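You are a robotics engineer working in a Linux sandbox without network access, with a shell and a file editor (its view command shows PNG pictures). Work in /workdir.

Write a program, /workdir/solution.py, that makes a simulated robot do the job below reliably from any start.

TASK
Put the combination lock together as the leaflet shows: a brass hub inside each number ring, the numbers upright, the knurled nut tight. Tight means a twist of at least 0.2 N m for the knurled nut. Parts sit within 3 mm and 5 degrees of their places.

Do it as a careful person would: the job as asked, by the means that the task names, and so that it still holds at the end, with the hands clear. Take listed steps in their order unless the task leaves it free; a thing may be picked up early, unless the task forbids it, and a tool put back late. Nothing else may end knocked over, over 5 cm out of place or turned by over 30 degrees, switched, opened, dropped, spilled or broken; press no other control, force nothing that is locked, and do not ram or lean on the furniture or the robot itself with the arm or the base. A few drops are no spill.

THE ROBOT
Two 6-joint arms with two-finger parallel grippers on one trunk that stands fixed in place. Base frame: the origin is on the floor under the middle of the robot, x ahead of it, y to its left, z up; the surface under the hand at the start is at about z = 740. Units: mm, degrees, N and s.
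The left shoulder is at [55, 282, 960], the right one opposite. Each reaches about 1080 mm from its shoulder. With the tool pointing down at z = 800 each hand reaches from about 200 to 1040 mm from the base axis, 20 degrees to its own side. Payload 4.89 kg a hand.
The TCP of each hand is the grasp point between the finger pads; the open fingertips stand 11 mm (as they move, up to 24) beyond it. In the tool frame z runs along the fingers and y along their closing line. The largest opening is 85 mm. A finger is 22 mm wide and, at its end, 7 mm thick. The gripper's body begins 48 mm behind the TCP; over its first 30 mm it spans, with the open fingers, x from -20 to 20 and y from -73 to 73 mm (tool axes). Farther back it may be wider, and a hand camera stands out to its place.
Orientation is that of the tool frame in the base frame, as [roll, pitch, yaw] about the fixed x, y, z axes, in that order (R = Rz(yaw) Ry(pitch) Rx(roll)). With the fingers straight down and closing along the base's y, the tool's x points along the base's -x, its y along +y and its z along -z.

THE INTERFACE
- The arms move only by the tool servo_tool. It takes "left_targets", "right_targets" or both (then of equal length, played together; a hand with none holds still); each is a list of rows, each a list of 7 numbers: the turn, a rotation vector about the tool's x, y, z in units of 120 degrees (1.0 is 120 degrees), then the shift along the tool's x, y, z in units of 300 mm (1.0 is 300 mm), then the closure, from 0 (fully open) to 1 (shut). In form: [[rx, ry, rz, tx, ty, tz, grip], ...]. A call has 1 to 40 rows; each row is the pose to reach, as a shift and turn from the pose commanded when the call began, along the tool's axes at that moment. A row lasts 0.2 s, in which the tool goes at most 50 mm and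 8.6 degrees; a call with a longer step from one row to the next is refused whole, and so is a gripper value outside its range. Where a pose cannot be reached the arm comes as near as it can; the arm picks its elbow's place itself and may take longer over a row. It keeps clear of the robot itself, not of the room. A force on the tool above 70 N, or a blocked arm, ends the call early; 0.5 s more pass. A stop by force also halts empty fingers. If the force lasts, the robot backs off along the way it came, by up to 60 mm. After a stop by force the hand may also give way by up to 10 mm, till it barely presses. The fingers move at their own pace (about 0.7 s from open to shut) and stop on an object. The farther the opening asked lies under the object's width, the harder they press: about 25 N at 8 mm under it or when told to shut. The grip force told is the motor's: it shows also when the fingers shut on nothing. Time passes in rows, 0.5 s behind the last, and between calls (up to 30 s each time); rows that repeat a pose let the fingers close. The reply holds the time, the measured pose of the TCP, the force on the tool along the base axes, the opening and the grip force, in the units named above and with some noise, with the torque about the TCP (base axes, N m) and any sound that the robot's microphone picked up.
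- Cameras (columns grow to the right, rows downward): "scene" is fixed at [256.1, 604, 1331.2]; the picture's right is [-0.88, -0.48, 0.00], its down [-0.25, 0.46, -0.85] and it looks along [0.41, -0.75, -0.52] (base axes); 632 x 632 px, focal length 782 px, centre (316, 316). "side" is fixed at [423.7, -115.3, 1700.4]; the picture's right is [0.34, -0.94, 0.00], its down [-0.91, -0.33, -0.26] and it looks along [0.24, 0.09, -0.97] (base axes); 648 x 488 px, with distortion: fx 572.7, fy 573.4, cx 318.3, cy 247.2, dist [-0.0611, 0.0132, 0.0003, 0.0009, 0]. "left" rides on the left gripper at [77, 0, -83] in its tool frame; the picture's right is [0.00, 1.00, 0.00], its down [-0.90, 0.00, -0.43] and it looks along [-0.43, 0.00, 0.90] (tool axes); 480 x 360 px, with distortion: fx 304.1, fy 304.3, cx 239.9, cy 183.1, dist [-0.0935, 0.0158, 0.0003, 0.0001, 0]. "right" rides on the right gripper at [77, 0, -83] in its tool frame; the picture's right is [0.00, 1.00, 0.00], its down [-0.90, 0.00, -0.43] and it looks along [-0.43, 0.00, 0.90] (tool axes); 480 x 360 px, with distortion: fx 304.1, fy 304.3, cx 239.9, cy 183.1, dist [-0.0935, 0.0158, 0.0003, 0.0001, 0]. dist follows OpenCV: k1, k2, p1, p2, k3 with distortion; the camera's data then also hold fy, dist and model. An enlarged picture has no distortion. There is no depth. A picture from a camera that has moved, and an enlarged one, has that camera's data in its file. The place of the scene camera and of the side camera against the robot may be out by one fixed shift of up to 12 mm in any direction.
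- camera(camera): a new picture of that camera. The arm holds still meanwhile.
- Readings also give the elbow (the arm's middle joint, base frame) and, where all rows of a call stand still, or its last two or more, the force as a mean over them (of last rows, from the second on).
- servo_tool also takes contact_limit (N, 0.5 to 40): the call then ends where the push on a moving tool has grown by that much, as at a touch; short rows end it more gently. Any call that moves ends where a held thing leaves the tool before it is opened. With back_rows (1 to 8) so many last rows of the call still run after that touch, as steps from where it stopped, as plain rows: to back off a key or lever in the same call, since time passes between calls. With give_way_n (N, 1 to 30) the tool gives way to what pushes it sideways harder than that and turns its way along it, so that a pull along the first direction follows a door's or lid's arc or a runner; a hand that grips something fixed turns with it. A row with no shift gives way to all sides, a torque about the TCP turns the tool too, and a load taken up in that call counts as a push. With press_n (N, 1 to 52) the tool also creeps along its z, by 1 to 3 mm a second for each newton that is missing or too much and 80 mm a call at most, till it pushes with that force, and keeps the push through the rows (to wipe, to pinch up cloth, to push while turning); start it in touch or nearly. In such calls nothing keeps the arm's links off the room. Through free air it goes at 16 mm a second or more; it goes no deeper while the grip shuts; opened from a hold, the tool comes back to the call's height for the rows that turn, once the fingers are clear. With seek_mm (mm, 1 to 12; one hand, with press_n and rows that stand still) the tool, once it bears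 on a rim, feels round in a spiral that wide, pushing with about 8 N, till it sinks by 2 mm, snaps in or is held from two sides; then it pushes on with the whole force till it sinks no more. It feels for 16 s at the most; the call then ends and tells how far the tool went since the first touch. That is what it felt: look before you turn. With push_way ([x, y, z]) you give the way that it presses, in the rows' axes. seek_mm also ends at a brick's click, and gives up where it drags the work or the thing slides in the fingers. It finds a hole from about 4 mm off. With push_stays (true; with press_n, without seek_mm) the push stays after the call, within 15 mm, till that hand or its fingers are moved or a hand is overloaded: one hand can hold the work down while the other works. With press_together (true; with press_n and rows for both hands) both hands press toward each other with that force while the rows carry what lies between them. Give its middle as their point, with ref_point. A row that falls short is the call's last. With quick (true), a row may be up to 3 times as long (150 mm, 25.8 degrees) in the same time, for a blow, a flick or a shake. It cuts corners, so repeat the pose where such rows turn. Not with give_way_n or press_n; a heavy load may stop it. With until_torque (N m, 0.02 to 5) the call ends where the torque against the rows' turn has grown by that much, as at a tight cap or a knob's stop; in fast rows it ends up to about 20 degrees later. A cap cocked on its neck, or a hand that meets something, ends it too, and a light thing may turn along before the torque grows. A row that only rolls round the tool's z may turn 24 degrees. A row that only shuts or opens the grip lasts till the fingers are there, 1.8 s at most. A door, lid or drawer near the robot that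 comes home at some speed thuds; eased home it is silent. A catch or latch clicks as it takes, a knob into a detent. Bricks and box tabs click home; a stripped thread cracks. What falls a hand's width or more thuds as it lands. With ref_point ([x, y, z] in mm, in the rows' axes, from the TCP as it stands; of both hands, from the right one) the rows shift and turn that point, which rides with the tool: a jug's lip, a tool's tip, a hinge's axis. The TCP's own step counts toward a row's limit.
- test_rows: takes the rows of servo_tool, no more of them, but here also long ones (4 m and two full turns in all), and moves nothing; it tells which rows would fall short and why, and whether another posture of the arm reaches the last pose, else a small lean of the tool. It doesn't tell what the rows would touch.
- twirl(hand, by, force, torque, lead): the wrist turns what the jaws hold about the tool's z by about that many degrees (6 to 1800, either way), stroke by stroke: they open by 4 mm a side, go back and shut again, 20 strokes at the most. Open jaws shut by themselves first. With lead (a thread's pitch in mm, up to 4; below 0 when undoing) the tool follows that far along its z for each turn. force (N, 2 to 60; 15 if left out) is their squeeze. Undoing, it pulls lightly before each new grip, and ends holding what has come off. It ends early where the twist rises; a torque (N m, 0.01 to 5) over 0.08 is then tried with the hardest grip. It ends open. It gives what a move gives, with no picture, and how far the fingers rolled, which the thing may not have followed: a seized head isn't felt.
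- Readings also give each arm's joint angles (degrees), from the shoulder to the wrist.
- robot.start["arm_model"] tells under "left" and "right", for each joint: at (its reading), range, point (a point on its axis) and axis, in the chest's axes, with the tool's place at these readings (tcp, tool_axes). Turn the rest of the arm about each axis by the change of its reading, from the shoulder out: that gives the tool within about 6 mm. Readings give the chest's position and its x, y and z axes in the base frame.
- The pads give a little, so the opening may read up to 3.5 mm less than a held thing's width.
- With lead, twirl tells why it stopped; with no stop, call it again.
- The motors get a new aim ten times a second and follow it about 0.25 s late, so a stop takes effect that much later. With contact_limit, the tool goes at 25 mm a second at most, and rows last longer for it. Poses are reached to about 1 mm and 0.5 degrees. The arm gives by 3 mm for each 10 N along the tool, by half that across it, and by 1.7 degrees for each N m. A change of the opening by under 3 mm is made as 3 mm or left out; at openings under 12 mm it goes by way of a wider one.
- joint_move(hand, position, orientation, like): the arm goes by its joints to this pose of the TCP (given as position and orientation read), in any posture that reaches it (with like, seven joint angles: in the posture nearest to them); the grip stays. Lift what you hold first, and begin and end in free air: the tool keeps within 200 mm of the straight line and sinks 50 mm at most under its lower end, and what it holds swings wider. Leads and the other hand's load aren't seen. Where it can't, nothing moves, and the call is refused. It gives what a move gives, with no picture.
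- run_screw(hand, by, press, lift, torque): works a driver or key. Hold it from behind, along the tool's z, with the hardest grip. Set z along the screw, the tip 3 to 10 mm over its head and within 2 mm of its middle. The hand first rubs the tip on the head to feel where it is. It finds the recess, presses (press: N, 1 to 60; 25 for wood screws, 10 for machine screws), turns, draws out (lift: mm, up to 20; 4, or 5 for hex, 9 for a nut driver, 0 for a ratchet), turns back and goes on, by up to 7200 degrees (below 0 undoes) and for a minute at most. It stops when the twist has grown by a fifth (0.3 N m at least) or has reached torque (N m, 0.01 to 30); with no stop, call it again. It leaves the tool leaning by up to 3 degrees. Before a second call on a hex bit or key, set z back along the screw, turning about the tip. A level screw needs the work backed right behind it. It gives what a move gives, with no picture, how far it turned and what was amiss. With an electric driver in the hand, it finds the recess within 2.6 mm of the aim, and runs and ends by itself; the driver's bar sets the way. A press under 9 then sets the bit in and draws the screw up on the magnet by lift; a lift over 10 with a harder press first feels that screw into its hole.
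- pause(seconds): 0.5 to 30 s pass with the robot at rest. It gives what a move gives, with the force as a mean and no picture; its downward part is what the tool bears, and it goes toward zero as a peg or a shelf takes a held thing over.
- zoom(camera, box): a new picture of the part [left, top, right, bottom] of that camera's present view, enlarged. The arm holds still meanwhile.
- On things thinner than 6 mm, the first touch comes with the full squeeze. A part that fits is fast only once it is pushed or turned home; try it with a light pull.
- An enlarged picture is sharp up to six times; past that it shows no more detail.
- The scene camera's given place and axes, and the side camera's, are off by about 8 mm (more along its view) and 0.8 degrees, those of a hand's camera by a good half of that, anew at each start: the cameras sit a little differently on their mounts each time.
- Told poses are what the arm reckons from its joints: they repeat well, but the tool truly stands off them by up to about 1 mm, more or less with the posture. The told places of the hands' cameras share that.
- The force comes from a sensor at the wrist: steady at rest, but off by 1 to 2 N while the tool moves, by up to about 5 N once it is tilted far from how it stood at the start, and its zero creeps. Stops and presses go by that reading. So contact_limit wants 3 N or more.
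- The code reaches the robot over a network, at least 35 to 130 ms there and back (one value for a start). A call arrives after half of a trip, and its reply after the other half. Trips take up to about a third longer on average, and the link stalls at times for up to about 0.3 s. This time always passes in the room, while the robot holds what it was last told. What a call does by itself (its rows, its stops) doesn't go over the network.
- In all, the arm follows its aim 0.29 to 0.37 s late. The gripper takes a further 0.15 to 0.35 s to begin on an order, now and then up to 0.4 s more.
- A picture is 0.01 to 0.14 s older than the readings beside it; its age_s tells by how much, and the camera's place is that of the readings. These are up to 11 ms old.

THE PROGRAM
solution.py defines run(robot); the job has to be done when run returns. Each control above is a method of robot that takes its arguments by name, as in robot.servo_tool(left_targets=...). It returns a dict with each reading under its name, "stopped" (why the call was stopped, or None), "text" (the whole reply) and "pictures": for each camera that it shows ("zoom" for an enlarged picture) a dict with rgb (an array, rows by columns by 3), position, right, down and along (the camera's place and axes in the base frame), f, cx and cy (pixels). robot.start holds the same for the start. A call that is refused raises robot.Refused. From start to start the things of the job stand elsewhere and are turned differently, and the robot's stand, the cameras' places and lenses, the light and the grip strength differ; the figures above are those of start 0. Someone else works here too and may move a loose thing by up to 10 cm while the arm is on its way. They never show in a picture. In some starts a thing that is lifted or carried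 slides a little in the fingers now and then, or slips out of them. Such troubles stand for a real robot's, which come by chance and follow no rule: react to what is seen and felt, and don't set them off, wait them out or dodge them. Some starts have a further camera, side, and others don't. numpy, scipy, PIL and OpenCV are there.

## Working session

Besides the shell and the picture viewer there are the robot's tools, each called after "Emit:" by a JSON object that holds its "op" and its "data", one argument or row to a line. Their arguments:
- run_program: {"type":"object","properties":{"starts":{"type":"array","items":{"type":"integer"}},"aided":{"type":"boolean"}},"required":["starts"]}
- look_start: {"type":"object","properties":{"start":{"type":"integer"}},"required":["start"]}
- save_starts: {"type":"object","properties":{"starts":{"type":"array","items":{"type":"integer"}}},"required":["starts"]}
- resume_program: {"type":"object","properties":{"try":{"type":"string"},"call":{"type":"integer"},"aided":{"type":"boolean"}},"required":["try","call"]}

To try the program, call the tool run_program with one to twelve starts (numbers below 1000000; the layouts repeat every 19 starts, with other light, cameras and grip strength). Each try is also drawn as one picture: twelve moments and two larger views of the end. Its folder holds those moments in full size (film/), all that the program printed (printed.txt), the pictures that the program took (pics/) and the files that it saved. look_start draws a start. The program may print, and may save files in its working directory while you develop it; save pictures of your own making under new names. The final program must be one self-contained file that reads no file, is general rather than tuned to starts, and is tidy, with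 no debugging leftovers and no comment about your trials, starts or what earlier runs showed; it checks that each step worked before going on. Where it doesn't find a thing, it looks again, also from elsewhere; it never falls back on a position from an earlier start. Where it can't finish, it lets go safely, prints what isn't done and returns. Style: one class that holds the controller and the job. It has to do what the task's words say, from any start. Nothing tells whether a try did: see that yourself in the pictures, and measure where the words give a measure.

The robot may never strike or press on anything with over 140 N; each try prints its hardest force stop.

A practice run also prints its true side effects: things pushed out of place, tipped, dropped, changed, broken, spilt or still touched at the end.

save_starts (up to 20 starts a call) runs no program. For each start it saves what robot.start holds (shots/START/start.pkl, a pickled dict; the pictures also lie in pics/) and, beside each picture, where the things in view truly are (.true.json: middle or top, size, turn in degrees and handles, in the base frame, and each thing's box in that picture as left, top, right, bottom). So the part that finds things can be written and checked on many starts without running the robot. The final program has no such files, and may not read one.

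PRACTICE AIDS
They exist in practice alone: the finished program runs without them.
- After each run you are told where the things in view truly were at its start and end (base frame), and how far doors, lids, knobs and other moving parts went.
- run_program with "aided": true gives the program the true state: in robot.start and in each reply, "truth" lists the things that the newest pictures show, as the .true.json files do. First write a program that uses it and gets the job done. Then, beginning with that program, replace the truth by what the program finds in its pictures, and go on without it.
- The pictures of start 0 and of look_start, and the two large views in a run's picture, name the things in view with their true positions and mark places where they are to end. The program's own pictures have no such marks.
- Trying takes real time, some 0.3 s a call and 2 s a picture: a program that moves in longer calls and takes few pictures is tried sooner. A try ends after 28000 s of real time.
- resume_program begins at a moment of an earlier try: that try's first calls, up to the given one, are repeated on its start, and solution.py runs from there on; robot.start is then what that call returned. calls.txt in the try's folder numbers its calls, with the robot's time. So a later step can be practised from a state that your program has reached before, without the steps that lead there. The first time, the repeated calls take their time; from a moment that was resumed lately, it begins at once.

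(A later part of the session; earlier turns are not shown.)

Emit:
{"op": "run_program", "data": {
  "starts": [0,1,3,4,5,6,8,9,11,12,13,15]
}}

```text
start 0: the program ran to its end; ended at 701 s after 334 calls; force stops 0; side effects: none; picture: runs/010_start0/film.png
truly, at the start (base frame, mm): brass hub middle [805.0, -19.0, 745.0], turned -74.0 degrees; number ring middle [645.0, 185.0, 754.0], turned -41.0 degrees; brass hub middle [702.0, -71.0, 754.0], turned -19.0 degrees; number ring middle [685.0, 79.0, 754.0], turned -57.0 degrees; brass hub middle [808.0, 51.0, 745.0], turned -92.0 degrees; number ring middle [794.0, -137.0, 745.0], turned 99.0 degrees; brass hub middle [712.0, -157.0, 754.0], turned -31.0 degrees; number ring middle [782.0, 167.0, 751.0], turned 147.0 degrees; thrust washer middle [570.0, 55.0, 759.0], turned -90.0 degrees; end collar middle [558.0, 151.0, 755.0], turned -2.0 degrees; knurled nut middle [448.0, -92.0, 747.0], turned -149.0 degrees; yellow t-shirt middle [723.0, -471.0, 772.0], its own corners (two of the hem, then the upper outer ends) [[644.0, -475.0, 741.0], [716.0, -467.0, 741.0], [772.0, -569.0, 741.0], [668.0, -394.0, 741.0]], the middle of its top edge [807.0, -493.0, 745.0], 20% lying open; lock barrel middle [665.0, -20.0, 808.0], turned -90.0 degrees; lock board middle [650.0, -20.0, 757.0], turned -90.0 degrees; lock leaflet middle [935.0, -48.0, 873.0], turned -90.0 degrees
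truly, at the end (base frame, mm): brass hub middle [650.0, -20.0, 804.0], turned -67.0 degrees; number ring middle [651.0, -21.0, 815.0], turned -42.0 degrees; brass hub middle [650.0, -21.0, 837.0], turned -22.0 degrees; number ring middle [651.0, -20.0, 804.0], turned -59.0 degrees; brass hub middle [650.0, -20.0, 815.0], turned -93.0 degrees; number ring middle [651.0, -21.0, 826.0], turned 99.0 degrees; brass hub middle [650.0, -21.0, 826.0], turned -31.0 degrees; number ring middle [651.0, -22.0, 837.0], turned 157.0 degrees; thrust washer middle [650.0, -21.0, 844.0], turned -92.0 degrees; end collar middle [650.0, -21.0, 851.0], turned -4.0 degrees; knurled nut middle [650.0, -20.0, 864.0], turned -172.0 degrees; yellow t-shirt middle [723.0, -471.0, 772.0], its own corners (two of the hem, then the upper outer ends) [[644.0, -475.0, 741.0], [716.0, -467.0, 741.0], [772.0, -569.0, 741.0], [668.0, -394.0, 741.0]], the middle of its top edge [807.0, -493.0, 745.0], 20% lying open; new gear middle [590.0, -750.0, 767.0], turned -90.0 degrees
Trouble: injected.
The lock is put together and the nut is tight.

start 1: the program ran to its end; ended at 8558 s after 3146 calls; force stops 0; side effects: none; picture: runs/010_start1/film.png
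truly, at the start (base frame, mm): brass hub middle [684.0, 125.0, 754.0], turned -60.0 degrees; number ring middle [568.0, -93.0, 754.0], turned 1.0 degrees; brass hub middle [659.0, -85.0, 754.0], turned 55.0 degrees; number ring middle [749.0, 133.0, 745.0], turned -61.0 degrees; brass hub middle [747.0, 71.0, 745.0], turned -61.0 degrees; number ring middle [646.0, 67.0, 754.0], turned 10.0 degrees; brass hub middle [680.0, 1.0, 754.0], turned -136.0 degrees; number ring middle [737.0, -26.0, 750.0], turned -141.0 degrees; thrust washer middle [520.0, 55.0, 759.0], turned -90.0 degrees; end collar middle [526.0, 206.0, 755.0], turned 147.0 degrees; knurled nut middle [544.0, -164.0, 756.0], turned -45.0 degrees; lock barrel middle [615.0, -20.0, 808.0], turned -90.0 degrees; lock board middle [600.0, -20.0, 757.0], turned -90.0 degrees; yellow t-shirt middle [673.0, -471.0, 772.0], its own corners (two of the hem, then the upper outer ends) [[594.0, -475.0, 741.0], [666.0, -467.0, 741.0], [722.0, -569.0, 741.0], [618.0, -394.0, 741.0]], the middle of its top edge [757.0, -493.0, 745.0], 20% lying open; lock leaflet middle [884.0, -20.0, 873.0], turned -90.0 degrees
truly, at the end (base frame, mm): brass hub middle [601.0, -20.0, 804.0], turned -62.0 degrees; number ring middle [601.0, -20.0, 826.0], turned -39.0 degrees; brass hub middle [601.0, -20.0, 815.0], turned 56.0 degrees; number ring middle [600.0, -20.0, 815.0], turned -62.0 degrees; brass hub middle [631.0, -20.0, 789.0], turned -85.0 degrees; number ring middle [601.0, -20.0, 804.0], turned 9.0 degrees; brass hub middle [601.0, -20.0, 826.0], turned -125.0 degrees; number ring middle [737.0, -26.0, 750.0], turned -141.0 degrees; thrust washer middle [520.0, 55.0, 759.0], turned -90.0 degrees; end collar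 middle [526.0, 206.0, 755.0], turned 147.0 degrees; knurled nut middle [544.0, -164.0, 756.0], turned -45.0 degrees; yellow t-shirt middle [673.0, -471.0, 772.0], its own corners (two of the hem, then the upper outer ends) [[594.0, -475.0, 741.0], [666.0, -467.0, 741.0], [722.0, -569.0, 741.0], [618.0, -394.0, 741.0]], the middle of its top edge [757.0, -493.0, 745.0], 20% lying open; new gear middle [540.0, -750.0, 767.0], turned -90.0 degrees
Trouble: injected.
Trouble: the left arm fell short of its aim.
Trouble: the left arm fell short of its aim.
Trouble: the right arm fell short of its aim.
Trouble: the left arm fell short of its aim.
Trouble: the right arm fell short of its aim.
Trouble: the right arm fell short of its aim.
Trouble: the left arm fell short of its aim.
Trouble: the left arm fell short of its aim.
Trouble: the left arm fell short of its aim.
Trouble: the left arm fell short of its aim.
Trouble: the right arm fell short of its aim.
Trouble: the right arm fell short of its aim.
Trouble: the right arm fell short of its aim.
Trouble: the left arm fell short of its aim.
Trouble: no hub was found that can be gripped.
Trouble: the left arm fell short of its aim.
Trouble: no hub was found that can be gripped.
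Trouble: no hub was found that can be gripped.
Trouble: the right arm fell short of its aim.
Trouble: no hub was found that can be gripped.
Trouble: the left arm fell short of its aim.
Trouble: the left arm fell short of its aim.
Trouble: the right arm fell short of its aim.
Trouble: the right arm fell short of its aim.
Trouble: the right arm fell short of its aim.
Trouble: no hub was found that can be gripped.
Trouble: no hub was found that can be gripped.
Trouble: no hub was found that can be gripped.
Trouble: no hub was found that can be gripped.
Trouble: the left arm fell short of its aim.
Trouble: the left arm fell short of its aim.
Not done. Still to be put on: hub, ring, washer, collar, nut

start 3: the program ran to its end; ended at 4450 s after 1006 calls; force stops 0; side effects: none; picture: runs/010_start3/film.png
truly, at the start (base frame, mm): brass hub middle [622.0, -56.0, 754.0], turned 106.0 degrees; number ring middle [725.0, -15.0, 753.0], turned 132.0 degrees; brass hub middle [605.0, -96.0, 754.0], turned -61.0 degrees; number ring middle [606.0, 307.0, 754.0], turned -178.0 degrees; brass hub middle [746.0, -75.0, 745.0], turned 81.0 degrees; number ring middle [723.0, 229.0, 754.0], turned 82.0 degrees; brass hub middle [706.0, 112.0, 754.0], turned 142.0 degrees; number ring middle [639.0, 243.0, 754.0], turned 13.0 degrees; thrust washer middle [520.0, 205.0, 759.0], turned -90.0 degrees; end collar middle [525.0, 103.0, 755.0], turned 100.0 degrees; knurled nut middle [434.0, 85.0, 747.0], turned 78.0 degrees; yellow t-shirt middle [673.0, -321.0, 772.0], its own corners (two of the hem, then the upper outer ends) [[594.0, -325.0, 741.0], [666.0, -317.0, 741.0], [722.0, -419.0, 741.0], [618.0, -244.0, 741.0]], the middle of its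 top edge [757.0, -343.0, 745.0], 20% lying open; lock barrel middle [615.0, 130.0, 808.0], turned -90.0 degrees; lock board middle [600.0, 130.0, 757.0], turned -90.0 degrees; lock leaflet middle [884.0, 130.0, 873.0], turned -90.0 degrees
truly, at the end (base frame, mm): brass hub middle [600.0, 127.0, 837.0], turned 7.0 degrees; number ring middle [600.0, 128.0, 826.0], turned 94.0 degrees; brass hub middle [600.0, 127.0, 826.0], turned -128.0 degrees; number ring middle [600.0, 128.0, 815.0], turned -93.0 degrees; brass hub middle [600.0, 127.0, 804.0], turned 52.0 degrees; number ring middle [601.0, 127.0, 837.0], turned -176.0 degrees; brass hub middle [600.0, 127.0, 815.0], turned 97.0 degrees; number ring middle [600.0, 128.0, 804.0], turned 14.0 degrees; thrust washer middle [600.0, 127.0, 843.0], turned 180.0 degrees; end collar middle [601.0, 127.0, 850.0], turned 134.0 degrees; knurled nut middle [600.0, 127.0, 863.0], turned 165.0 degrees; new gear middle [540.0, -600.0, 767.0], turned -90.0 degrees; yellow t-shirt middle [673.0, -321.0, 772.0], its own corners (two of the hem, then the upper outer ends) [[594.0, -325.0, 741.0], [666.0, -317.0, 741.0], [722.0, -419.0, 741.0], [618.0, -244.0, 741.0]], the middle of its top edge [757.0, -343.0, 745.0], 20% lying open; scrap tray middle [680.0, -560.0, 752.0], turned -90.0 degrees; cover plate middle [505.0, -787.0, 747.0], turned -90.0 degrees
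Trouble: the ring is no longer where it was.
Trouble: injected.
Trouble: injected.
Trouble: the nut is no longer where it was.
Trouble: the right arm fell short of its aim.
Trouble: the right arm fell short of its aim.
Trouble: the right arm fell short of its aim.
Trouble: no nut was found that can be gripped.
Trouble: the right arm fell short of its aim.
Not done. Still to be put on: nut

start 4: the program ran to its end; ended at 1104 s after 329 calls; force stops 0; side effects: none; picture: runs/010_start4/film.png
truly, at the start (base frame, mm): brass hub middle [722.0, 196.0, 754.0], turned 143.0 degrees; number ring middle [799.0, 7.0, 754.0], turned 2.0 degrees; brass hub middle [730.0, -34.0, 754.0], turned 96.0 degrees; number ring middle [843.0, 109.0, 745.0], turned -73.0 degrees; brass hub middle [854.0, 316.0, 745.0], turned 13.0 degrees; number ring middle [804.0, 173.0, 754.0], turned 20.0 degrees; brass hub middle [756.0, 64.0, 754.0], turned 84.0 degrees; number ring middle [679.0, 355.0, 754.0], turned 144.0 degrees; thrust washer middle [620.0, 205.0, 759.0], turned -90.0 degrees; end collar middle [616.0, -118.0, 755.0], turned 78.0 degrees; knurled nut middle [515.0, 285.0, 747.0], turned 123.0 degrees; lock barrel middle [715.0, 130.0, 808.0], turned -90.0 degrees; lock board middle [700.0, 130.0, 757.0], turned -90.0 degrees
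truly, at the end (base frame, mm): brass hub middle [700.0, 130.0, 837.0], turned -152.0 degrees; number ring middle [701.0, 130.0, 837.0], turned -3.0 degrees; brass hub middle [700.0, 130.0, 826.0], turned 93.0 degrees; number ring middle [701.0, 130.0, 826.0], turned -72.0 degrees; brass hub middle [700.0, 130.0, 804.0], turned 19.0 degrees; number ring middle [701.0, 130.0, 815.0], turned 18.0 degrees; brass hub middle [700.0, 130.0, 815.0], turned 80.0 degrees; number ring middle [700.0, 129.0, 804.0], turned 142.0 degrees; thrust washer middle [700.0, 130.0, 844.0], turned -95.0 degrees; end collar middle [700.0, 130.0, 851.0], turned 108.0 degrees; knurled nut middle [700.0, 130.0, 864.0], turned 171.0 degrees; new gear middle [640.0, -600.0, 767.0], turned -90.0 degrees
Trouble: injected.
Trouble: injected.
The lock is put together and the nut is tight.

start 5: the program ran to its end; ended at 1162 s after 497 calls; force stops 0; side effects: none; picture: runs/010_start5/film.png
truly, at the start (base frame, mm): brass hub middle [647.0, 37.0, 754.0], turned 29.0 degrees; number ring middle [705.0, -77.0, 754.0], turned -177.0 degrees; brass hub middle [782.0, -145.0, 745.0], turned -97.0 degrees; number ring middle [746.0, 38.0, 754.0], turned 171.0 degrees; brass hub middle [695.0, 85.0, 754.0], turned 106.0 degrees; number ring middle [625.0, -123.0, 754.0], turned -161.0 degrees; brass hub middle [714.0, -148.0, 754.0], turned -80.0 degrees; number ring middle [695.0, 174.0, 754.0], turned 83.0 degrees; thrust washer middle [570.0, 55.0, 759.0], turned -90.0 degrees; end collar middle [487.0, -84.0, 746.0], turned 103.0 degrees; knurled nut middle [490.0, 135.0, 747.0], turned -101.0 degrees; lock barrel middle [665.0, -20.0, 808.0], turned -90.0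 degrees; yellow t-shirt middle [723.0, -471.0, 772.0], its own corners (two of the hem, then the upper outer ends) [[644.0, -475.0, 741.0], [716.0, -467.0, 741.0], [772.0, -569.0, 741.0], [668.0, -394.0, 741.0]], the middle of its top edge [807.0, -493.0, 745.0], 20% lying open; lock board middle [650.0, -20.0, 757.0], turned -90.0 degrees
truly, at the end (base frame, mm): brass hub middle [650.0, -20.0, 837.0], turned -56.0 degrees; number ring middle [650.0, -19.0, 837.0], turned 180.0 degrees; brass hub middle [650.0, -20.0, 826.0], turned -100.0 degrees; number ring middle [651.0, -19.0, 815.0], turned 154.0 degrees; brass hub middle [651.0, -20.0, 804.0], turned 112.0 degrees; number ring middle [651.0, -19.0, 826.0], turned -161.0 degrees; brass hub middle [650.0, -19.0, 815.0], turned -81.0 degrees; number ring middle [651.0, -19.0, 804.0], turned 81.0 degrees; thrust washer middle [650.0, -19.0, 844.0], turned -27.0 degrees; end collar middle [650.0, -20.0, 851.0], turned 100.0 degrees; knurled nut middle [650.0, -20.0, 864.0], turned -128.0 degrees; yellow t-shirt middle [723.0, -471.0, 772.0], its own corners (two of the hem, then the upper outer ends) [[644.0, -475.0, 741.0], [716.0, -467.0, 741.0], [772.0, -569.0, 741.0], [668.0, -394.0, 741.0]], the middle of its top edge [807.0, -493.0, 745.0], 20% lying open; new gear middle [590.0, -750.0, 767.0], turned -90.0 degrees
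Trouble: injected.
Trouble: the ring is no longer where it was.
Trouble: no ring was found that can be gripped.
Trouble: injected.
Trouble: the fingers missed the washer.
Trouble: the fingers missed the washer.
Trouble: the left arm fell short of its aim.
Trouble: the fingers missed the washer.
The lock is put together and the nut is tight.

start 6: the program ran to its end; ended at 689 s after 330 calls; force stops 0; side effects: none; picture: runs/010_start6/film.png
truly, at the start (base frame, mm): brass hub middle [742.0, 100.0, 754.0], turned 65.0 degrees; number ring middle [697.0, 165.0, 754.0], turned 60.0 degrees; brass hub middle [662.0, -145.0, 754.0], turned 86.0 degrees; number ring middle [786.0, 20.0, 754.0], turned 101.0 degrees; brass hub middle [848.0, 140.0, 745.0], turned 132.0 degrees; number ring middle [816.0, 87.0, 754.0], turned 16.0 degrees; brass hub middle [847.0, -13.0, 745.0], turned -150.0 degrees; number ring middle [800.0, 233.0, 754.0], turned -1.0 degrees; thrust washer middle [620.0, 105.0, 759.0], turned -90.0 degrees; end collar middle [610.0, 281.0, 755.0], turned -49.0 degrees; knurled nut middle [496.0, 60.0, 747.0], turned -53.0 degrees; lock barrel middle [715.0, 30.0, 808.0], turned -90.0 degrees; lock board middle [700.0, 30.0, 757.0], turned -90.0 degrees; yellow t-shirt middle [773.0, -421.0, 772.0], its own corners (two of the hem, then the upper outer ends) [[694.0, -425.0, 741.0], [766.0, -417.0, 741.0], [822.0, -519.0, 741.0], [718.0, -344.0, 741.0]], the middle of its top edge [857.0, -443.0, 745.0], 20% lying open
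truly, at the end (base frame, mm): brass hub middle [700.0, 30.0, 826.0], turned -14.0 degrees; number ring middle [699.0, 30.0, 826.0], turned 69.0 degrees; brass hub middle [700.0, 30.0, 815.0], turned 85.0 degrees; number ring middle [699.0, 30.0, 837.0], turned 78.0 degrees; brass hub middle [700.0, 30.0, 804.0], turned 130.0 degrees; number ring middle [701.0, 30.0, 804.0], turned 26.0 degrees; brass hub middle [700.0, 30.0, 837.0], turned -159.0 degrees; number ring middle [699.0, 29.0, 815.0], turned -3.0 degrees; thrust washer middle [700.0, 30.0, 844.0], turned -93.0 degrees; end collar middle [700.0, 30.0, 851.0], turned -53.0 degrees; knurled nut middle [700.0, 30.0, 864.0], turned -98.0 degrees; new gear middle [640.0, -700.0, 767.0], turned -90.0 degrees; yellow t-shirt middle [773.0, -421.0, 772.0], its own corners (two of the hem, then the upper outer ends) [[694.0, -425.0, 741.0], [766.0, -417.0, 741.0], [822.0, -519.0, 741.0], [718.0, -344.0, 741.0]], the middle of its top edge [857.0, -443.0, 745.0], 20% lying open
Trouble: injected.
Trouble: injected.
Trouble: injected.
The lock is put together and the nut is tight.

start 8: the program ran to its end; ended at 578 s after 278 calls; force stops 0; side effects: none; picture: runs/010_start8/film.png
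truly, at the start (base frame, mm): brass hub middle [723.0, 97.0, 754.0], turned 118.0 degrees; number ring middle [778.0, 199.0, 751.0], turned -22.0 degrees; brass hub middle [803.0, -136.0, 745.0], turned 157.0 degrees; number ring middle [680.0, -55.0, 754.0], turned 88.0 degrees; brass hub middle [702.0, 195.0, 754.0], turned 131.0 degrees; number ring middle [761.0, -43.0, 754.0], turned 49.0 degrees; brass hub middle [639.0, -122.0, 754.0], turned -34.0 degrees; number ring middle [613.0, 205.0, 754.0], turned -149.0 degrees; thrust washer middle [570.0, 105.0, 759.0], turned -90.0 degrees; end collar middle [458.0, 50.0, 746.0], turned -55.0 degrees; knurled nut middle [562.0, -224.0, 756.0], turned -164.0 degrees; yellow t-shirt middle [723.0, -420.0, 772.0], its own corners (two of the hem, then the upper outer ends) [[644.0, -425.0, 741.0], [716.0, -416.0, 741.0], [772.0, -519.0, 741.0], [668.0, -344.0, 741.0]], the middle of its top edge [807.0, -443.0, 745.0], 20% lying open; lock barrel middle [665.0, 30.0, 808.0], turned -90.0 degrees; lock board middle [650.0, 30.0, 757.0], turned -90.0 degrees
truly, at the end (base frame, mm): brass hub middle [650.0, 30.0, 804.0], turned 110.0 degrees; number ring middle [650.0, 30.0, 837.0], turned -26.0 degrees; brass hub middle [650.0, 30.0, 837.0], turned 156.0 degrees; number ring middle [650.0, 30.0, 826.0], turned 109.0 degrees; brass hub middle [650.0, 30.0, 815.0], turned 121.0 degrees; number ring middle [651.0, 30.0, 815.0], turned 47.0 degrees; brass hub middle [650.0, 30.0, 826.0], turned -34.0 degrees; number ring middle [650.0, 30.0, 804.0], turned -159.0 degrees; thrust washer middle [651.0, 30.0, 844.0], turned -92.0 degrees; end collar middle [650.0, 30.0, 851.0], turned -63.0 degrees; knurled nut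 middle [650.0, 30.0, 864.0], turned 174.0 degrees; new gear middle [590.0, -700.0, 767.0], turned -90.0 degrees; yellow t-shirt middle [723.0, -420.0, 772.0], its own corners (two of the hem, then the upper outer ends) [[644.0, -425.0, 741.0], [716.0, -416.0, 741.0], [772.0, -519.0, 741.0], [668.0, -344.0, 741.0]], the middle of its top edge [807.0, -443.0, 745.0], 20% lying open
Trouble: injected.
Trouble: injected.
Trouble: injected.
Trouble: injected.
Trouble: injected.
The lock is put together and the nut is tight.

start 9: the program ran to its end; ended at 803 s after 383 calls; force stops 0; side effects: none; picture: runs/010_start9/film.png
truly, at the start (base frame, mm): brass hub middle [708.0, 15.0, 754.0], turned -72.0 degrees; number ring middle [570.0, -8.0, 754.0], turned 84.0 degrees; brass hub middle [666.0, 25.0, 754.0], turned 64.0 degrees; number ring middle [718.0, 123.0, 754.0], turned -116.0 degrees; brass hub middle [727.0, 183.0, 750.0], turned 114.0 degrees; number ring middle [695.0, 276.0, 754.0], turned 167.0 degrees; brass hub middle [610.0, 218.0, 754.0], turned 58.0 degrees; number ring middle [594.0, 305.0, 754.0], turned 98.0 degrees; thrust washer middle [520.0, 155.0, 759.0], turned -90.0 degrees; end collar middle [374.0, 20.0, 746.0], turned -146.0 degrees; knurled nut middle [517.0, -4.0, 756.0], turned 73.0 degrees; lock leaflet middle [867.0, 164.0, 873.0], turned -91.0 degrees; lock barrel middle [615.0, 80.0, 808.0], turned -90.0 degrees; lock board middle [600.0, 80.0, 757.0], turned -90.0 degrees
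truly, at the end (base frame, mm): brass hub middle [600.0, 80.0, 826.0], turned -70.0 degrees; number ring middle [601.0, 81.0, 837.0], turned 64.0 degrees; brass hub middle [600.0, 80.0, 815.0], turned 63.0 degrees; number ring middle [601.0, 80.0, 804.0], turned -117.0 degrees; brass hub middle [600.0, 80.0, 837.0], turned 110.0 degrees; number ring middle [601.0, 80.0, 815.0], turned 164.0 degrees; brass hub middle [600.0, 80.0, 804.0], turned 67.0 degrees; number ring middle [600.0, 80.0, 826.0], turned 95.0 degrees; thrust washer middle [600.0, 80.0, 844.0], turned -95.0 degrees; end collar middle [600.0, 80.0, 851.0], turned -152.0 degrees; knurled nut middle [600.0, 80.0, 864.0], turned 31.0 degrees; new gear middle [540.0, -650.0, 767.0], turned -90.0 degrees; yellow t-shirt middle [673.0, -371.0, 772.0], its own corners (two of the hem, then the upper outer ends) [[594.0, -375.0, 741.0], [666.0, -367.0, 741.0], [722.0, -469.0, 741.0], [618.0, -294.0, 741.0]], the middle of its top edge [757.0, -393.0, 745.0], 20% lying open; scrap tray middle [680.0, -610.0, 752.0], turned -90.0 degrees
Trouble: injected.
Trouble: the left arm fell short of its aim.
The lock is put together and the nut is tight.

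start 11: the program ran to its end; ended at 1507 s after 635 calls; force stops 0; side effects: none; picture: runs/010_start11/film.png
truly, at the start (base frame, mm): brass hub middle [575.0, 201.0, 754.0], turned 133.0 degrees; number ring middle [740.0, 25.0, 745.0], turned -134.0 degrees; brass hub middle [560.0, -80.0, 754.0], turned 32.0 degrees; number ring middle [711.0, 280.0, 754.0], turned 13.0 degrees; brass hub middle [691.0, -122.0, 754.0], turned -110.0 degrees; number ring middle [750.0, 141.0, 745.0], turned -73.0 degrees; brass hub middle [694.0, 85.0, 754.0], turned 25.0 degrees; number ring middle [589.0, 262.0, 754.0], turned 54.0 degrees; thrust washer middle [520.0, 155.0, 759.0], turned -90.0 degrees; end collar middle [420.0, 80.0, 746.0], turned 50.0 degrees; knurled nut middle [516.0, -157.0, 756.0], turned -156.0 degrees; lock barrel middle [615.0, 80.0, 808.0], turned -90.0 degrees; lock board middle [600.0, 80.0, 757.0], turned -90.0 degrees; yellow t-shirt middle [673.0, -371.0, 772.0], its own corners (two of the hem, then the upper outer ends) [[594.0, -375.0, 741.0], [666.0, -367.0, 741.0], [722.0, -469.0, 741.0], [618.0, -294.0, 741.0]], the middle of its top edge [757.0, -393.0, 745.0], 20% lying open; lock leaflet middle [884.0, 80.0, 873.0], turned -90.0 degrees
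truly, at the end (base frame, mm): brass hub middle [600.0, 80.0, 804.0], turned 132.0 degrees; number ring middle [600.0, 80.0, 815.0], turned -136.0 degrees; brass hub middle [600.0, 80.0, 815.0], turned 23.0 degrees; number ring middle [600.0, 79.0, 826.0], turned 21.0 degrees; brass hub middle [600.0, 80.0, 826.0], turned -113.0 degrees; number ring middle [601.0, 80.0, 804.0], turned -67.0 degrees; brass hub middle [600.0, 80.0, 837.0], turned 44.0 degrees; number ring middle [599.0, 79.0, 837.0], turned 135.0 degrees; thrust washer middle [600.0, 80.0, 844.0], turned -93.0 degrees; end collar middle [600.0, 80.0, 851.0], turned 47.0 degrees; knurled nut middle [600.0, 80.0, 864.0], turned -178.0 degrees; new gear middle [540.0, -650.0, 767.0], turned -90.0 degrees; yellow t-shirt middle [673.0, -371.0, 772.0], its own corners (two of the hem, then the upper outer ends) [[594.0, -375.0, 741.0], [666.0, -367.0, 741.0], [722.0, -469.0, 741.0], [618.0, -294.0, 741.0]], the middle of its top edge [757.0, -393.0, 745.0], 20% lying open; scrap tray middle [680.0, -610.0, 752.0], turned -90.0 degrees
Trouble: injected.
Trouble: injected.
Trouble: injected.
Trouble: injected.
Trouble: the left arm fell short of its aim.
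Trouble: the left arm fell short of its aim.
Trouble: no ring was found that can be gripped.
The lock is put together and the nut is tight.

start 12: the program ran to its end; ended at 12817 s after 4217 calls; force stops 0; side effects: child tee was pushed out of place; picture: runs/010_start12/film.png
truly, at the start (base frame, mm): brass hub middle [615.0, -69.0, 754.0], turned 1.0 degrees; number ring middle [781.0, 109.0, 751.0], turned -169.0 degrees; brass hub middle [682.0, 91.0, 754.0], turned -7.0 degrees; number ring middle [638.0, 44.0, 754.0], turned -12.0 degrees; brass hub middle [759.0, -126.0, 754.0], turned -51.0 degrees; number ring middle [750.0, -2.0, 754.0], turned 163.0 degrees; brass hub middle [792.0, -55.0, 745.0], turned 42.0 degrees; number ring middle [795.0, 207.0, 745.0], turned 163.0 degrees; thrust washer middle [570.0, 55.0, 759.0], turned -90.0 degrees; end collar middle [496.0, -229.0, 746.0], turned 163.0 degrees; knurled nut middle [455.0, -88.0, 747.0], turned 179.0 degrees; yellow t-shirt middle [723.0, -471.0, 772.0], its own corners (two of the hem, then the upper outer ends) [[644.0, -475.0, 741.0], [716.0, -467.0, 741.0], [772.0, -569.0, 741.0], [668.0, -394.0, 741.0]], the middle of its top edge [807.0, -493.0, 745.0], 20% lying open; lock barrel middle [665.0, -20.0, 808.0], turned -90.0 degrees; lock board middle [650.0, -20.0, 757.0], turned -90.0 degrees; lock leaflet middle [934.0, -20.0, 873.0], turned -90.0 degrees
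truly, at the end (base frame, mm): brass hub middle [650.0, -20.0, 826.0], turned -66.0 degrees; number ring middle [650.0, -20.0, 827.0], turned -166.0 degrees; brass hub middle [681.0, -19.0, 789.0], turned -21.0 degrees; number ring middle [638.0, 44.0, 754.0], turned -12.0 degrees; brass hub middle [650.0, -20.0, 815.0], turned -8.0 degrees; number ring middle [650.0, -20.0, 815.0], turned 174.0 degrees; brass hub middle [650.0, -20.0, 804.0], turned 42.0 degrees; number ring middle [650.0, -20.0, 804.0], turned 162.0 degrees; thrust washer middle [570.0, 55.0, 759.0], turned -90.0 degrees; end collar middle [496.0, -229.0, 746.0], turned 163.0 degrees; knurled nut middle [455.0, -88.0, 747.0], turned 179.0 degrees; new gear middle [590.0, -750.0, 767.0], turned -90.0 degrees
Trouble: injected.
Trouble: the hub is no longer where it was.
Trouble: injected.
Trouble: injected.
Trouble: stopped in row 3 (right hand): the held thing left the tool; the commanded pose is now the measured one.
Trouble: no hub was found that can be gripped.
Trouble: no hub was found that can be gripped.
Trouble: the right arm fell short of its aim.
Trouble: no hub was found that can be gripped.
Trouble: the right arm fell short of its aim.
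Trouble: no hub was found that can be gripped.
Trouble: the right arm fell short of its aim.
Trouble: no hub was found that can be gripped.
Trouble: the right arm fell short of its aim.
Trouble: the right arm fell short of its aim.
Trouble: no hub was found that can be gripped.
Trouble: no hub was found that can be gripped.
Trouble: no hub was found that can be gripped.
Trouble: the right arm fell short of its aim.
Trouble: no hub was found that can be gripped.
Trouble: no hub was found that can be gripped.
Trouble: the right arm fell short of its aim.
Trouble: no hub was found that can be gripped.
Not done. Still to be put on: hub, ring, washer, collar, nut

start 13: the program ran to its end; ended at 1540 s after 720 calls; force stops 0; side effects: none; picture: runs/010_start13/film.png
truly, at the start (base frame, mm): brass hub middle [602.0, -142.0, 754.0], turned -31.0 degrees; number ring middle [707.0, 201.0, 754.0], turned -99.0 degrees; brass hub middle [728.0, -196.0, 750.0], turned 64.0 degrees; number ring middle [687.0, 52.0, 754.0], turned 39.0 degrees; brass hub middle [709.0, -16.0, 754.0], turned -10.0 degrees; number ring middle [626.0, 109.0, 754.0], turned -3.0 degrees; brass hub middle [623.0, -186.0, 754.0], turned -132.0 degrees; number ring middle [734.0, 128.0, 750.0], turned -143.0 degrees; thrust washer middle [520.0, 105.0, 759.0], turned -90.0 degrees; end collar middle [538.0, 224.0, 755.0], turned -147.0 degrees; knurled nut middle [536.0, -38.0, 756.0], turned -116.0 degrees; yellow t-shirt middle [673.0, -421.0, 772.0], its own corners (two of the hem, then the upper outer ends) [[594.0, -425.0, 741.0], [666.0, -417.0, 741.0], [722.0, -519.0, 741.0], [618.0, -344.0, 741.0]], the middle of its top edge [757.0, -443.0, 745.0],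 20% lying open; scrap tray middle [680.0, -660.0, 752.0], turned -90.0 degrees; lock barrel middle [615.0, 30.0, 808.0], turned -90.0 degrees; new gear middle [540.0, -700.0, 767.0], turned -90.0 degrees; lock leaflet middle [875.0, 78.0, 873.0], turned -90.0 degrees
truly, at the end (base frame, mm): brass hub middle [600.0, 30.0, 826.0], turned -31.0 degrees; number ring middle [601.0, 29.0, 804.0], turned -101.0 degrees; brass hub middle [600.0, 30.0, 837.0], turned 66.0 degrees; number ring middle [600.0, 29.0, 815.0], turned 48.0 degrees; brass hub middle [601.0, 30.0, 804.0], turned -13.0 degrees; number ring middle [600.0, 29.0, 826.0], turned -34.0 degrees; brass hub middle [601.0, 30.0, 815.0], turned -134.0 degrees; number ring middle [600.0, 29.0, 837.0], turned -147.0 degrees; thrust washer middle [600.0, 29.0, 844.0], turned -69.0 degrees; end collar middle [600.0, 30.0, 851.0], turned -160.0 degrees; knurled nut middle [600.0, 30.0, 864.0], turned -143.0 degrees; yellow t-shirt middle [673.0, -421.0, 772.0], its own corners (two of the hem, then the upper outer ends) [[594.0, -425.0, 741.0], [666.0, -417.0, 741.0], [722.0, -519.0, 741.0], [618.0, -344.0, 741.0]], the middle of its top edge [757.0, -443.0, 745.0], 20% lying open; new gear middle [540.0, -700.0, 767.0], turned -90.0 degrees; scrap tray middle [680.0, -660.0, 752.0], turned -90.0 degrees
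Trouble: the hub is no longer where it was.
Trouble: no hub was found that can be gripped.
Trouble: no hub was found that can be gripped.
Trouble: no hub was found that can be gripped.
Trouble: no hub was found that can be gripped.
Trouble: no hub was found that can be gripped.
Trouble: injected.
Trouble: stopped in row 3 (left hand): the held thing left the tool; the commanded pose is now the measured one.
Trouble: the fingers missed the washer.
Trouble: the left arm fell short of its aim.
Trouble: the fingers missed the washer.
Trouble: the left arm fell short of its aim.
Trouble: stopped in row 3 (left hand): the held thing left the tool; the commanded pose is now the measured one.
Trouble: stopped in row 3 (left hand): the held thing left the tool; the commanded pose is now the measured one.
Trouble: the fingers missed the washer.
Trouble: the left arm fell short of its aim.
Trouble: stopped in row 3 (left hand): the held thing left the tool; the commanded pose is now the measured one.
Trouble: stopped in row 3 (left hand): the held thing left the tool; the commanded pose is now the measured one.
Trouble: no steady grasp was found on the washer.
Trouble: stopped in row 3 (left hand): the held thing left the tool; the commanded pose is now the measured one.
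Trouble: stopped in row 3 (left hand): the held thing left the tool; the commanded pose is now the measured one.
Trouble: stopped in row 3 (left hand): the held thing left the tool; the commanded pose is now the measured one.
Trouble: injected.
Trouble: injected.
The lock is put together and the nut is tight.

start 15: the program ran to its end; ended at 552 s after 261 calls; force stops 0; side effects: none; picture: runs/010_start15/film.png
truly, at the start (base frame, mm): brass hub middle [763.0, -34.0, 754.0], turned -50.0 degrees; number ring middle [676.0, 192.0, 754.0], turned -167.0 degrees; brass hub middle [724.0, 14.0, 754.0], turned 93.0 degrees; number ring middle [798.0, 215.0, 745.0], turned 60.0 degrees; brass hub middle [683.0, 71.0, 754.0], turned -126.0 degrees; number ring middle [743.0, 79.0, 754.0], turned -117.0 degrees; brass hub middle [650.0, -94.0, 754.0], turned -65.0 degrees; number ring middle [713.0, 318.0, 754.0], turned 32.0 degrees; thrust washer middle [570.0, 205.0, 759.0], turned -90.0 degrees; end collar middle [447.0, 66.0, 746.0], turned -132.0 degrees; knurled nut middle [558.0, 280.0, 756.0], turned 120.0 degrees; lock barrel middle [665.0, 130.0, 808.0], turned -90.0 degrees; lock board middle [650.0, 130.0, 757.0], turned -90.0 degrees; yellow t-shirt middle [723.0, -321.0, 772.0], its own corners (two of the hem, then the upper outer ends) [[644.0, -325.0, 741.0], [716.0, -317.0, 741.0], [772.0, -419.0, 741.0], [668.0, -244.0, 741.0]], the middle of its top edge [807.0, -343.0, 745.0], 20% lying open; lock leaflet middle [934.0, 130.0, 873.0], turned -90.0 degrees
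truly, at the end (base frame, mm): brass hub middle [650.0, 130.0, 826.0], turned -51.0 degrees; number ring middle [651.0, 130.0, 837.0], turned 93.0 degrees; brass hub middle [650.0, 130.0, 815.0], turned 93.0 degrees; number ring middle [651.0, 130.0, 815.0], turned 60.0 degrees; brass hub middle [650.0, 130.0, 837.0], turned 156.0 degrees; number ring middle [651.0, 130.0, 826.0], turned -112.0 degrees; brass hub middle [650.0, 130.0, 804.0], turned -67.0 degrees; number ring middle [650.0, 129.0, 804.0], turned 31.0 degrees; thrust washer middle [650.0, 130.0, 844.0], turned -90.0 degrees; end collar middle [650.0, 130.0, 851.0], turned -134.0 degrees; knurled nut middle [650.0, 130.0, 864.0], turned 78.0 degrees; new gear middle [590.0, -600.0, 767.0], turned -90.0 degrees; yellow t-shirt middle [723.0, -321.0, 772.0], its own corners (two of the hem, then the upper outer ends) [[644.0, -325.0, 741.0], [716.0, -317.0, 741.0], [772.0, -419.0, 741.0], [668.0, -244.0, 741.0]], the middle of its top edge [807.0, -343.0, 745.0], 20% lying open; scrap tray middle [730.0, -560.0, 752.0], turned -90.0 degrees
The lock is put together and the nut is tight.
```

```bash
cd /workdir; python3 dev/summ.py 010 > /tmp/s.txt; grep -v '^ ' /tmp/s.txt | cut -c1-200
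```

```text
## 010_start0 [333|698s|900] result True numbers {'kept': 12, 'FLIPPED': 1} ids 13 rolled [1030, 900, 240] cal [16]
## 010_start1 [3145|8555s|10802] EXC RuntimeError('the numbers {'kept': 6} ids 1122 rolled [] cal [16]
## 010_start11 [634|1503s|2081] result True numbers {'kept': 15, 'FLIPPED': 2} ids 106 rolled [1020, 900, 268] cal [16]
## 010_start12 [4216|12810s|17124] EXC RuntimeError('no numbers {'kept': 6} ids 2057 rolled [] cal [16]
## 010_start13 [719|1536s|1955] result True numbers {'kept': 8} ids 92 rolled [1020, 900, 263] cal [16]
## 010_start15 [260|549s|762] result True numbers {'kept': 7, 'unread': 1} ids 13 rolled [1070, 900, 209] cal [15]
## 010_start3 [1005|4446s|8679] EXC RuntimeError('the  numbers {'kept': 10} ids 194 rolled [1070, 900, 0, 1070, 900, 900, 180, 1070, 900, 900, 0, 1070, 900, 900, 0, 1070, 900, 720, 0, 1070, 900, 360, 
## 010_start4 [328|1100s|1608] result True numbers {'kept': 8} ids 15 rolled [1060, 900, 440, -861, -720, -720, -180, 1060, 900, 240] cal [14]
## 010_start5 [496|1158s|1786] result True numbers {'kept': 8} ids 71 rolled [1080, 900, 181] cal [16]
## 010_start6 [329|685s|876] result True numbers {'kept': 9} ids 16 rolled [1070, 900, 201] cal [16]
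## 010_start8 [277|574s|757] result True numbers {'kept': 8} ids 13 rolled [1020, 900, 274] cal [16]
## 010_start9 [381|799s|1106] result True numbers {'kept': 12, 'FLIPPED': 1, 'unread': 1} ids 17 rolled [1070, 900, 203] cal [16]
('calibrate', 'barrel') 189 min [(0.43, '010_start3', '11'), (0.43, '010_start8', '11')] med 0.65
('find_lock', 'barrel') 24 min [(0.51, '010_start4', '18'), (0.51, '010_start4', '2')] med 0.57
('find_on_spindle', 'collar') 10 min [(0.74, '010_start15', '76'), (0.74, '010_start4', '86')] med 0.78
('find_on_spindle', 'hub') 50 min [(0.35, '010_start3', '79'), (0.37, '010_start12', '1095')] med 0.47
('find_on_spindle', 'nut') 43 min [(0.56, '010_start15', '81'), (0.57, '010_start3', '108')] med 0.62
('find_on_spindle', 'ring') 47 min [(0.42, '010_start12', '306'), (0.59, '010_start15', '68')] med 0.72
('find_on_spindle', 'washer') 10 min [(0.51, '010_start15', '72'), (0.51, '010_start3', '87')] med 0.63
('identify', 'collar') 37 min [(0.86, '010_start1', '1920'), (0.87, '010_start1', '1090')] med 0.96
('identify', 'hub') 46 min [(0.6, '010_start1', '27'), (0.64, '010_start13', '36')] med 0.77
('identify', 'nut') 47 min [(0.59, '010_start11', '244'), (0.59, '010_start3', '29')] med 0.63
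('identify', 'ring') 57 min [(0.78, '010_start1', '31'), (0.81, '010_start4', '22')] med 0.96
('identify', 'washer') 64 min [(0.61, '010_start1', '1076'), (0.61, '010_start1', '1089')] med 0.71
('identifyE', 'collar') 4 min [(0.68, '010_start5', '74'), (0.7, '010_start11', '82')] med 1.02
('identifyE', 'hub') 6 min [(0.7, '010_start13', '28'), (0.81, '010_start13', '188')] med 0.85
('identifyE', 'nut') 14 min [(0.59, '010_start13', '116'), (0.59, '010_start13', '136')] med 0.62
('identifyE', 'ring') 9 min [(0.93, '010_start0', '69'), (0.95, '010_start9', '78')] med 0.98
('identifyE', 'washer') 10 min [(0.63, '010_start1', '1815'), (0.68, '010_start5', '177')] med 0.73
('identifyS', 'hub') 1 min [(0.43, '010_start12', '2002')] med 0.43
('identifyS', 'none') 75 min [(0.41, '010_start12', '801'), (0.41, '010_start13', '103'), (0.41, '010_start5', '139')] med 0.29
('identifyS', 'nut') 13 min [(0.53, '010_start3', '391'), (0.57, '010_start3', '395')] med 0.61
('identifyS', 'ring') 2 min [(0.53, '010_start11', '235'), (0.65, '010_start12', '307')] med 0.65
('identifyT', 'collar') 6 min [(0.46, '010_start3', '143'), (0.47, '010_start3', '407')] med 0.54
('identifyT', 'hub') 12 min [(0.44, '010_start13', '273'), (0.53, '010_start4', '38')] med 0.6
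('identifyT', 'none') 3276 min [(0.42, '010_start3', '299'), (0.42, '010_start5', '112'), (0.42, '010_start5', '176')] med 0.27
('identifyT', 'nut') 33 min [(0.44, '010_start12', '711'), (0.46, '010_start1', '1740')] med 0.5
('identifyT', 'ring') 22 min [(0.51, '010_start1', '1733'), (0.52, '010_start3', '35')] med 0.66
('identifyT', 'washer') 127 min [(0.43, '010_start1', '1757'), (0.43, '010_start1', '1952')] med 0.46
('identifyTE', 'collar') 5 min [(0.43, '010_start3', '158'), (0.43, '010_start3', '270')] med 0.43
('identifyTE', 'hub') 4 min [(0.5, '010_start13', '276'), (0.53, '010_start3', '152')] med 0.57
('identifyTE', 'none') 895 min [(0.42, '010_start12', '2742'), (0.42, '010_start3', '196'), (0.42, '010_start3', '414')] med 0.3
('identifyTE', 'nut') 17 min [(0.44, '010_start12', '277'), (0.47, '010_start1', '213')] med 0.53
('identifyTE', 'ring') 12 min [(0.43, '010_start3', '145'), (0.44, '010_start11', '229')] med 0.61
('identifyTE', 'washer') 47 min [(0.43, '010_start1', '685'), (0.43, '010_start12', '948')] med 0.54
('measure_held', 'collar') 11 min [(0.55, '010_start4', '84'), (0.64, '010_start13', '267')] med 0.71
('measure_held', 'hub') 48 min [(0.58, '010_start3', '73'), (0.58, '010_start8', '40')] med 0.65
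('measure_held', 'nut') 24 min [(0.47, '010_start15', '78'), (0.48, '010_start4', '93')] med 0.53
('measure_held', 'ring') 48 min [(0.5, '010_start1', '558'), (0.51, '010_start4', '53')] med 0.61
('measure_held', 'washer') 11 min [(0.54, '010_start8', '72'), (0.55, '010_start15', '70')] med 0.61
('measure_tip', 'barrel') 131 min [(0.34, '010_start4', '62'), (0.36, '010_start13', '195')] med 0.54
('relook', 'collar') 14 min [(0.75, '010_start4', '81'), (0.8, '010_start6', '79')] med 0.93
('relook', 'hub') 54 min [(0.61, '010_start13', '187'), (0.63, '010_start4', '64')] med 0.74
('relook', 'nut') 16 min [(0.54, '010_start6', '88'), (0.58, '010_start6', '89')] med 0.65
('relook', 'ring') 67 min [(0.56, '010_start0', '68'), (0.63, '010_start9', '82')] med 0.75
('relook', 'washer') 35 min [(0.52, '010_start13', '205'), (0.52, '010_start13', '207')] med 0.72
release hub 46 lat max 0.78 z 0.2 64.01
release ring 47 lat max 3.67 z -0.1 75.06
release washer 10 lat max 0.58 z 1.68 31.23
release collar 10 lat max 0.57 z -0.64 28.82
release nut 24 lat max 3.21 z 0.02 12.82
```

```bash
cd /workdir && f(){ grep -vE 'ID (identify|examine|thorough)|locate calibrate' runs/$1/log.txt; }; echo "== 13"; f 010_start13 | grep -A22 'STEP 6' | head -40 | cut -c1-230; echo; f 010_start13 | grep -E 'SURVEY' | cut -c1-330 | head -8
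```

```text
== 13
[209|380s|491] ==== STEP 6 hub
[209|380s|492] plan hub [ 728.96 -197.27  746.61] NONE
[209|380s|492] EXC RuntimeError('no hub was found that can be gripped') 
[209|380s|492] ==== STEP 6 hub
[211|382s|493] locate find_on_spindle hub z82 [600.48  30.3  836.16] d [-1.04  0.11 -1.83] tilt [-1.53 -2.16] score 0.14 1 0.1s REJ
[214|387s|504] locate find_on_spindle hub z84 [601.86  30.99 831.65] d [ 0.34  0.8  -6.33] tilt [0.25 0.27] score 0.07 1 0.1s REJ
[217|394s|517] locate find_on_spindle hub z86 [601.45  29.28 833.87] d [-0.07 -0.91 -4.11] tilt [-4.25  4.12] score 0.07 1 0.1s REJ
[238|437s|617] SURVEY [('ring', 734, 128, 751, 17), ('collar', 539, 224, 755, 0), ('washer', 521, 105, 760, 2), ('nut', 536, -37, 757, 0), ('hub', 729, -196, 747, 47)] missing []
[238|437s|617] plan hub [ 729.2  -195.94  746.77] NONE
[238|437s|617] EXC RuntimeError('no hub was found that can be gripped') 
[238|437s|617] ==== STEP 6 hub
[240|444s|622] locate find_on_spindle hub z102 [599.5   30.07 835.25] d [-2.03 -0.12 -1.53] tilt [-4.26 -0.63] score 0.17 1 0.1s REJ
[243|449s|632] locate find_on_spindle hub z104 [601.62  31.18 831.6 ] d [ 0.09  0.99 -5.17] tilt [-3.72 -3.08] score 0.11 1 0.1s REJ
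[246|455s|638] locate find_on_spindle hub z106 [601.22  30.61 832.89] d [-0.3   0.42 -3.89] tilt [-1.7   2.51] score 0.09 1 0.1s REJ
[267|500s|722] SURVEY [('ring', 735, 129, 751, 17), ('collar', 539, 224, 755, 0), ('washer', 521, 105, 759, 2), ('nut', 536, -37, 757, 0), ('hub', 729, -196, 747, 47)] missing []
[267|500s|723] plan hub [ 728.69 -195.74  747.14] NONE
[267|500s|723] EXC RuntimeError('no hub was found that can be gripped') 
[267|500s|723] ==== STEP 6 hub
[269|506s|726] locate find_on_spindle hub z121 [599.2   30.23 835.86] d [-2.32  0.04 -0.92] tilt [-4.91  0.18] score 0.19 1 0.1s REJ
[272|512s|733] locate find_on_spindle hub z123 [600.76  29.31 834.13] d [-0.76 -0.88 -2.65] tilt [-4.79 -0.93] score 0.09 1 0.1s REJ
[275|518s|743] locate find_on_spindle hub z125 [602.5   30.34 832.85] d [ 0.98  0.15 -3.93] tilt [-1.22  3.76] score 0.09 1 0.1s REJ
[297|566s|837] SURVEY [('ring', 734, 128, 751, 17), ('washer', 520, 105, 762, 0), ('collar', 539, 224, 755, 0), ('nut', 536, -37, 757, 0), ('hub', 729, -196, 746, 47)] missing []
[297|566s|838] plan hub [ 729.33 -196.15  746.31] NONE
[297|566s|838] EXC RuntimeError('no hub was found that can be gripped') 
[297|566s|838] ==== STEP 6 hub
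[299|573s|841] locate find_on_spindle hub z141 [599.39  30.08 835.47] d [-2.14 -0.11 -1.31] tilt [-4.93 -0.1 ] score 0.17 1 0.1s REJ
[302|578s|848] locate find_on_spindle hub z143 [600.55  30.02 833.93] d [-0.98 -0.17 -2.85] tilt [-0.82 -3.52] score 0.09 1 0.1s REJ
[305|584s|858] locate find_on_spindle hub z145 [601.27  30.72 832.9 ] d [-0.25  0.53 -3.88] tilt [-1.91  2.83] score 0.09 1 0.1s REJ
[332|646s|974] SURVEY [('ring', 734, 129, 751, 17), ('collar', 539, 224, 755, 0), ('washer', 521, 105, 761, 0), ('nut', 536, -38, 757, 0), ('hub', 729, -196, 747, 47)] missing []
[332|646s|975] plan hub [ 728.8  -195.72  747.02] NONE
[332|646s|975] EXC RuntimeError('no hub was found that can be gripped') 
[332|646s|975] ==== STEP 6 hub
[334|653s|979] locate find_on_spindle hub z165 [599.71  30.17 835.48] d [-1.81 -0.02 -1.3 ] tilt [-4.95  0.1 ] score 0.18 1 0.1s REJ
[337|658s|987] locate find_on_spindle hub z167 [600.53  29.28 834.47] d [-0.99 -0.91 -2.31] tilt [-3.   -1.84] score 0.08 1 0.1s REJ
[340|665s|996] locate find_on_spindle hub z169 [598.93  31.53 836.77] d [-2.59  1.34 -0.  ] tilt [-4.19 -0.13] score 0.09 1 0.1s REJ
[364|719s|1094] SURVEY [('ring', 735, 128, 751, 17), ('collar', 539, 224, 755, 0), ('washer', 521, 105, 760, 2), ('nut', 536, -37, 757, 0), ('hub', 729, -196, 748, 47)] missing []
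[364|719s|1095] plan hub [ 728.6  -195.91  748.24] right cost 6.1 yaw -10 lean -22 in hand [-1.9  -0.   24.93] 0.1s
[367|728s|1099] locate relook hub z187 [ 728.82 -195.19  749.78] d [0.22 0.71 1.54] tilt [46.76 -7.16] score 0.61 8 0.3s 
[367|728s|1099] plan hub [ 728.82 -195.19  749.78] right cost 4.8 yaw -10 lean -22 in hand [-1.31  0.   23.5 ] 0.1s
[369|731s|1101]    servo_tool right [736.2, -196.4, 771.8] [-179.8, -22.3, 170.3] F [-0.8, 0.0, 0.3] M [0.02, -0.08, 0.01] gap 30.4 [] None

[78|147s|264] SURVEY [('ring', 627, 110, 756, 0), ('ring', 688, 53, 755, 0), ('ring', 708, 202, 756, 0), ('ring', 734, 129, 751, 17), ('hub', 710, -15, 756, 0), ('collar', 539, 225, 755, 0), ('washer', 521, 105, 760, 2), ('nut', 536, -39, 757, 0), ('hub', 602, -143, 755, 0), ('hub', 623, -187, 755, 0), ('hub', 729, -197, 747, 47
[138|262s|398] SURVEY [('ring', 627, 110, 756, 0), ('ring', 688, 53, 755, 0), ('ring', 734, 129, 751, 17), ('collar', 539, 225, 755, 0), ('washer', 521, 105, 760, 2), ('nut', 536, -39, 757, 0), ('hub', 623, -187, 755, 0), ('hub', 729, -197, 747, 47), ('hub', 663, -141, 755, 0)] missing []
[238|437s|617] SURVEY [('ring', 734, 128, 751, 17), ('collar', 539, 224, 755, 0), ('washer', 521, 105, 760, 2), ('nut', 536, -37, 757, 0), ('hub', 729, -196, 747, 47)] missing []
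[267|500s|722] SURVEY [('ring', 735, 129, 751, 17), ('collar', 539, 224, 755, 0), ('washer', 521, 105, 759, 2), ('nut', 536, -37, 757, 0), ('hub', 729, -196, 747, 47)] missing []
[297|566s|837] SURVEY [('ring', 734, 128, 751, 17), ('washer', 520, 105, 762, 0), ('collar', 539, 224, 755, 0), ('nut', 536, -37, 757, 0), ('hub', 729, -196, 746, 47)] missing []
[332|646s|974] SURVEY [('ring', 734, 129, 751, 17), ('collar', 539, 224, 755, 0), ('washer', 521, 105, 761, 0), ('nut', 536, -38, 757, 0), ('hub', 729, -196, 747, 47)] missing []
[364|719s|1094] SURVEY [('ring', 735, 128, 751, 17), ('collar', 539, 224, 755, 0), ('washer', 521, 105, 760, 2), ('nut', 536, -37, 757, 0), ('hub', 729, -196, 748, 47)] missing []
[430|832s|1174] SURVEY [('collar', 539, 224, 755, 0), ('nut', 536, -37, 757, 0), ('washer', 553, 73, 751, 0)] missing []
```

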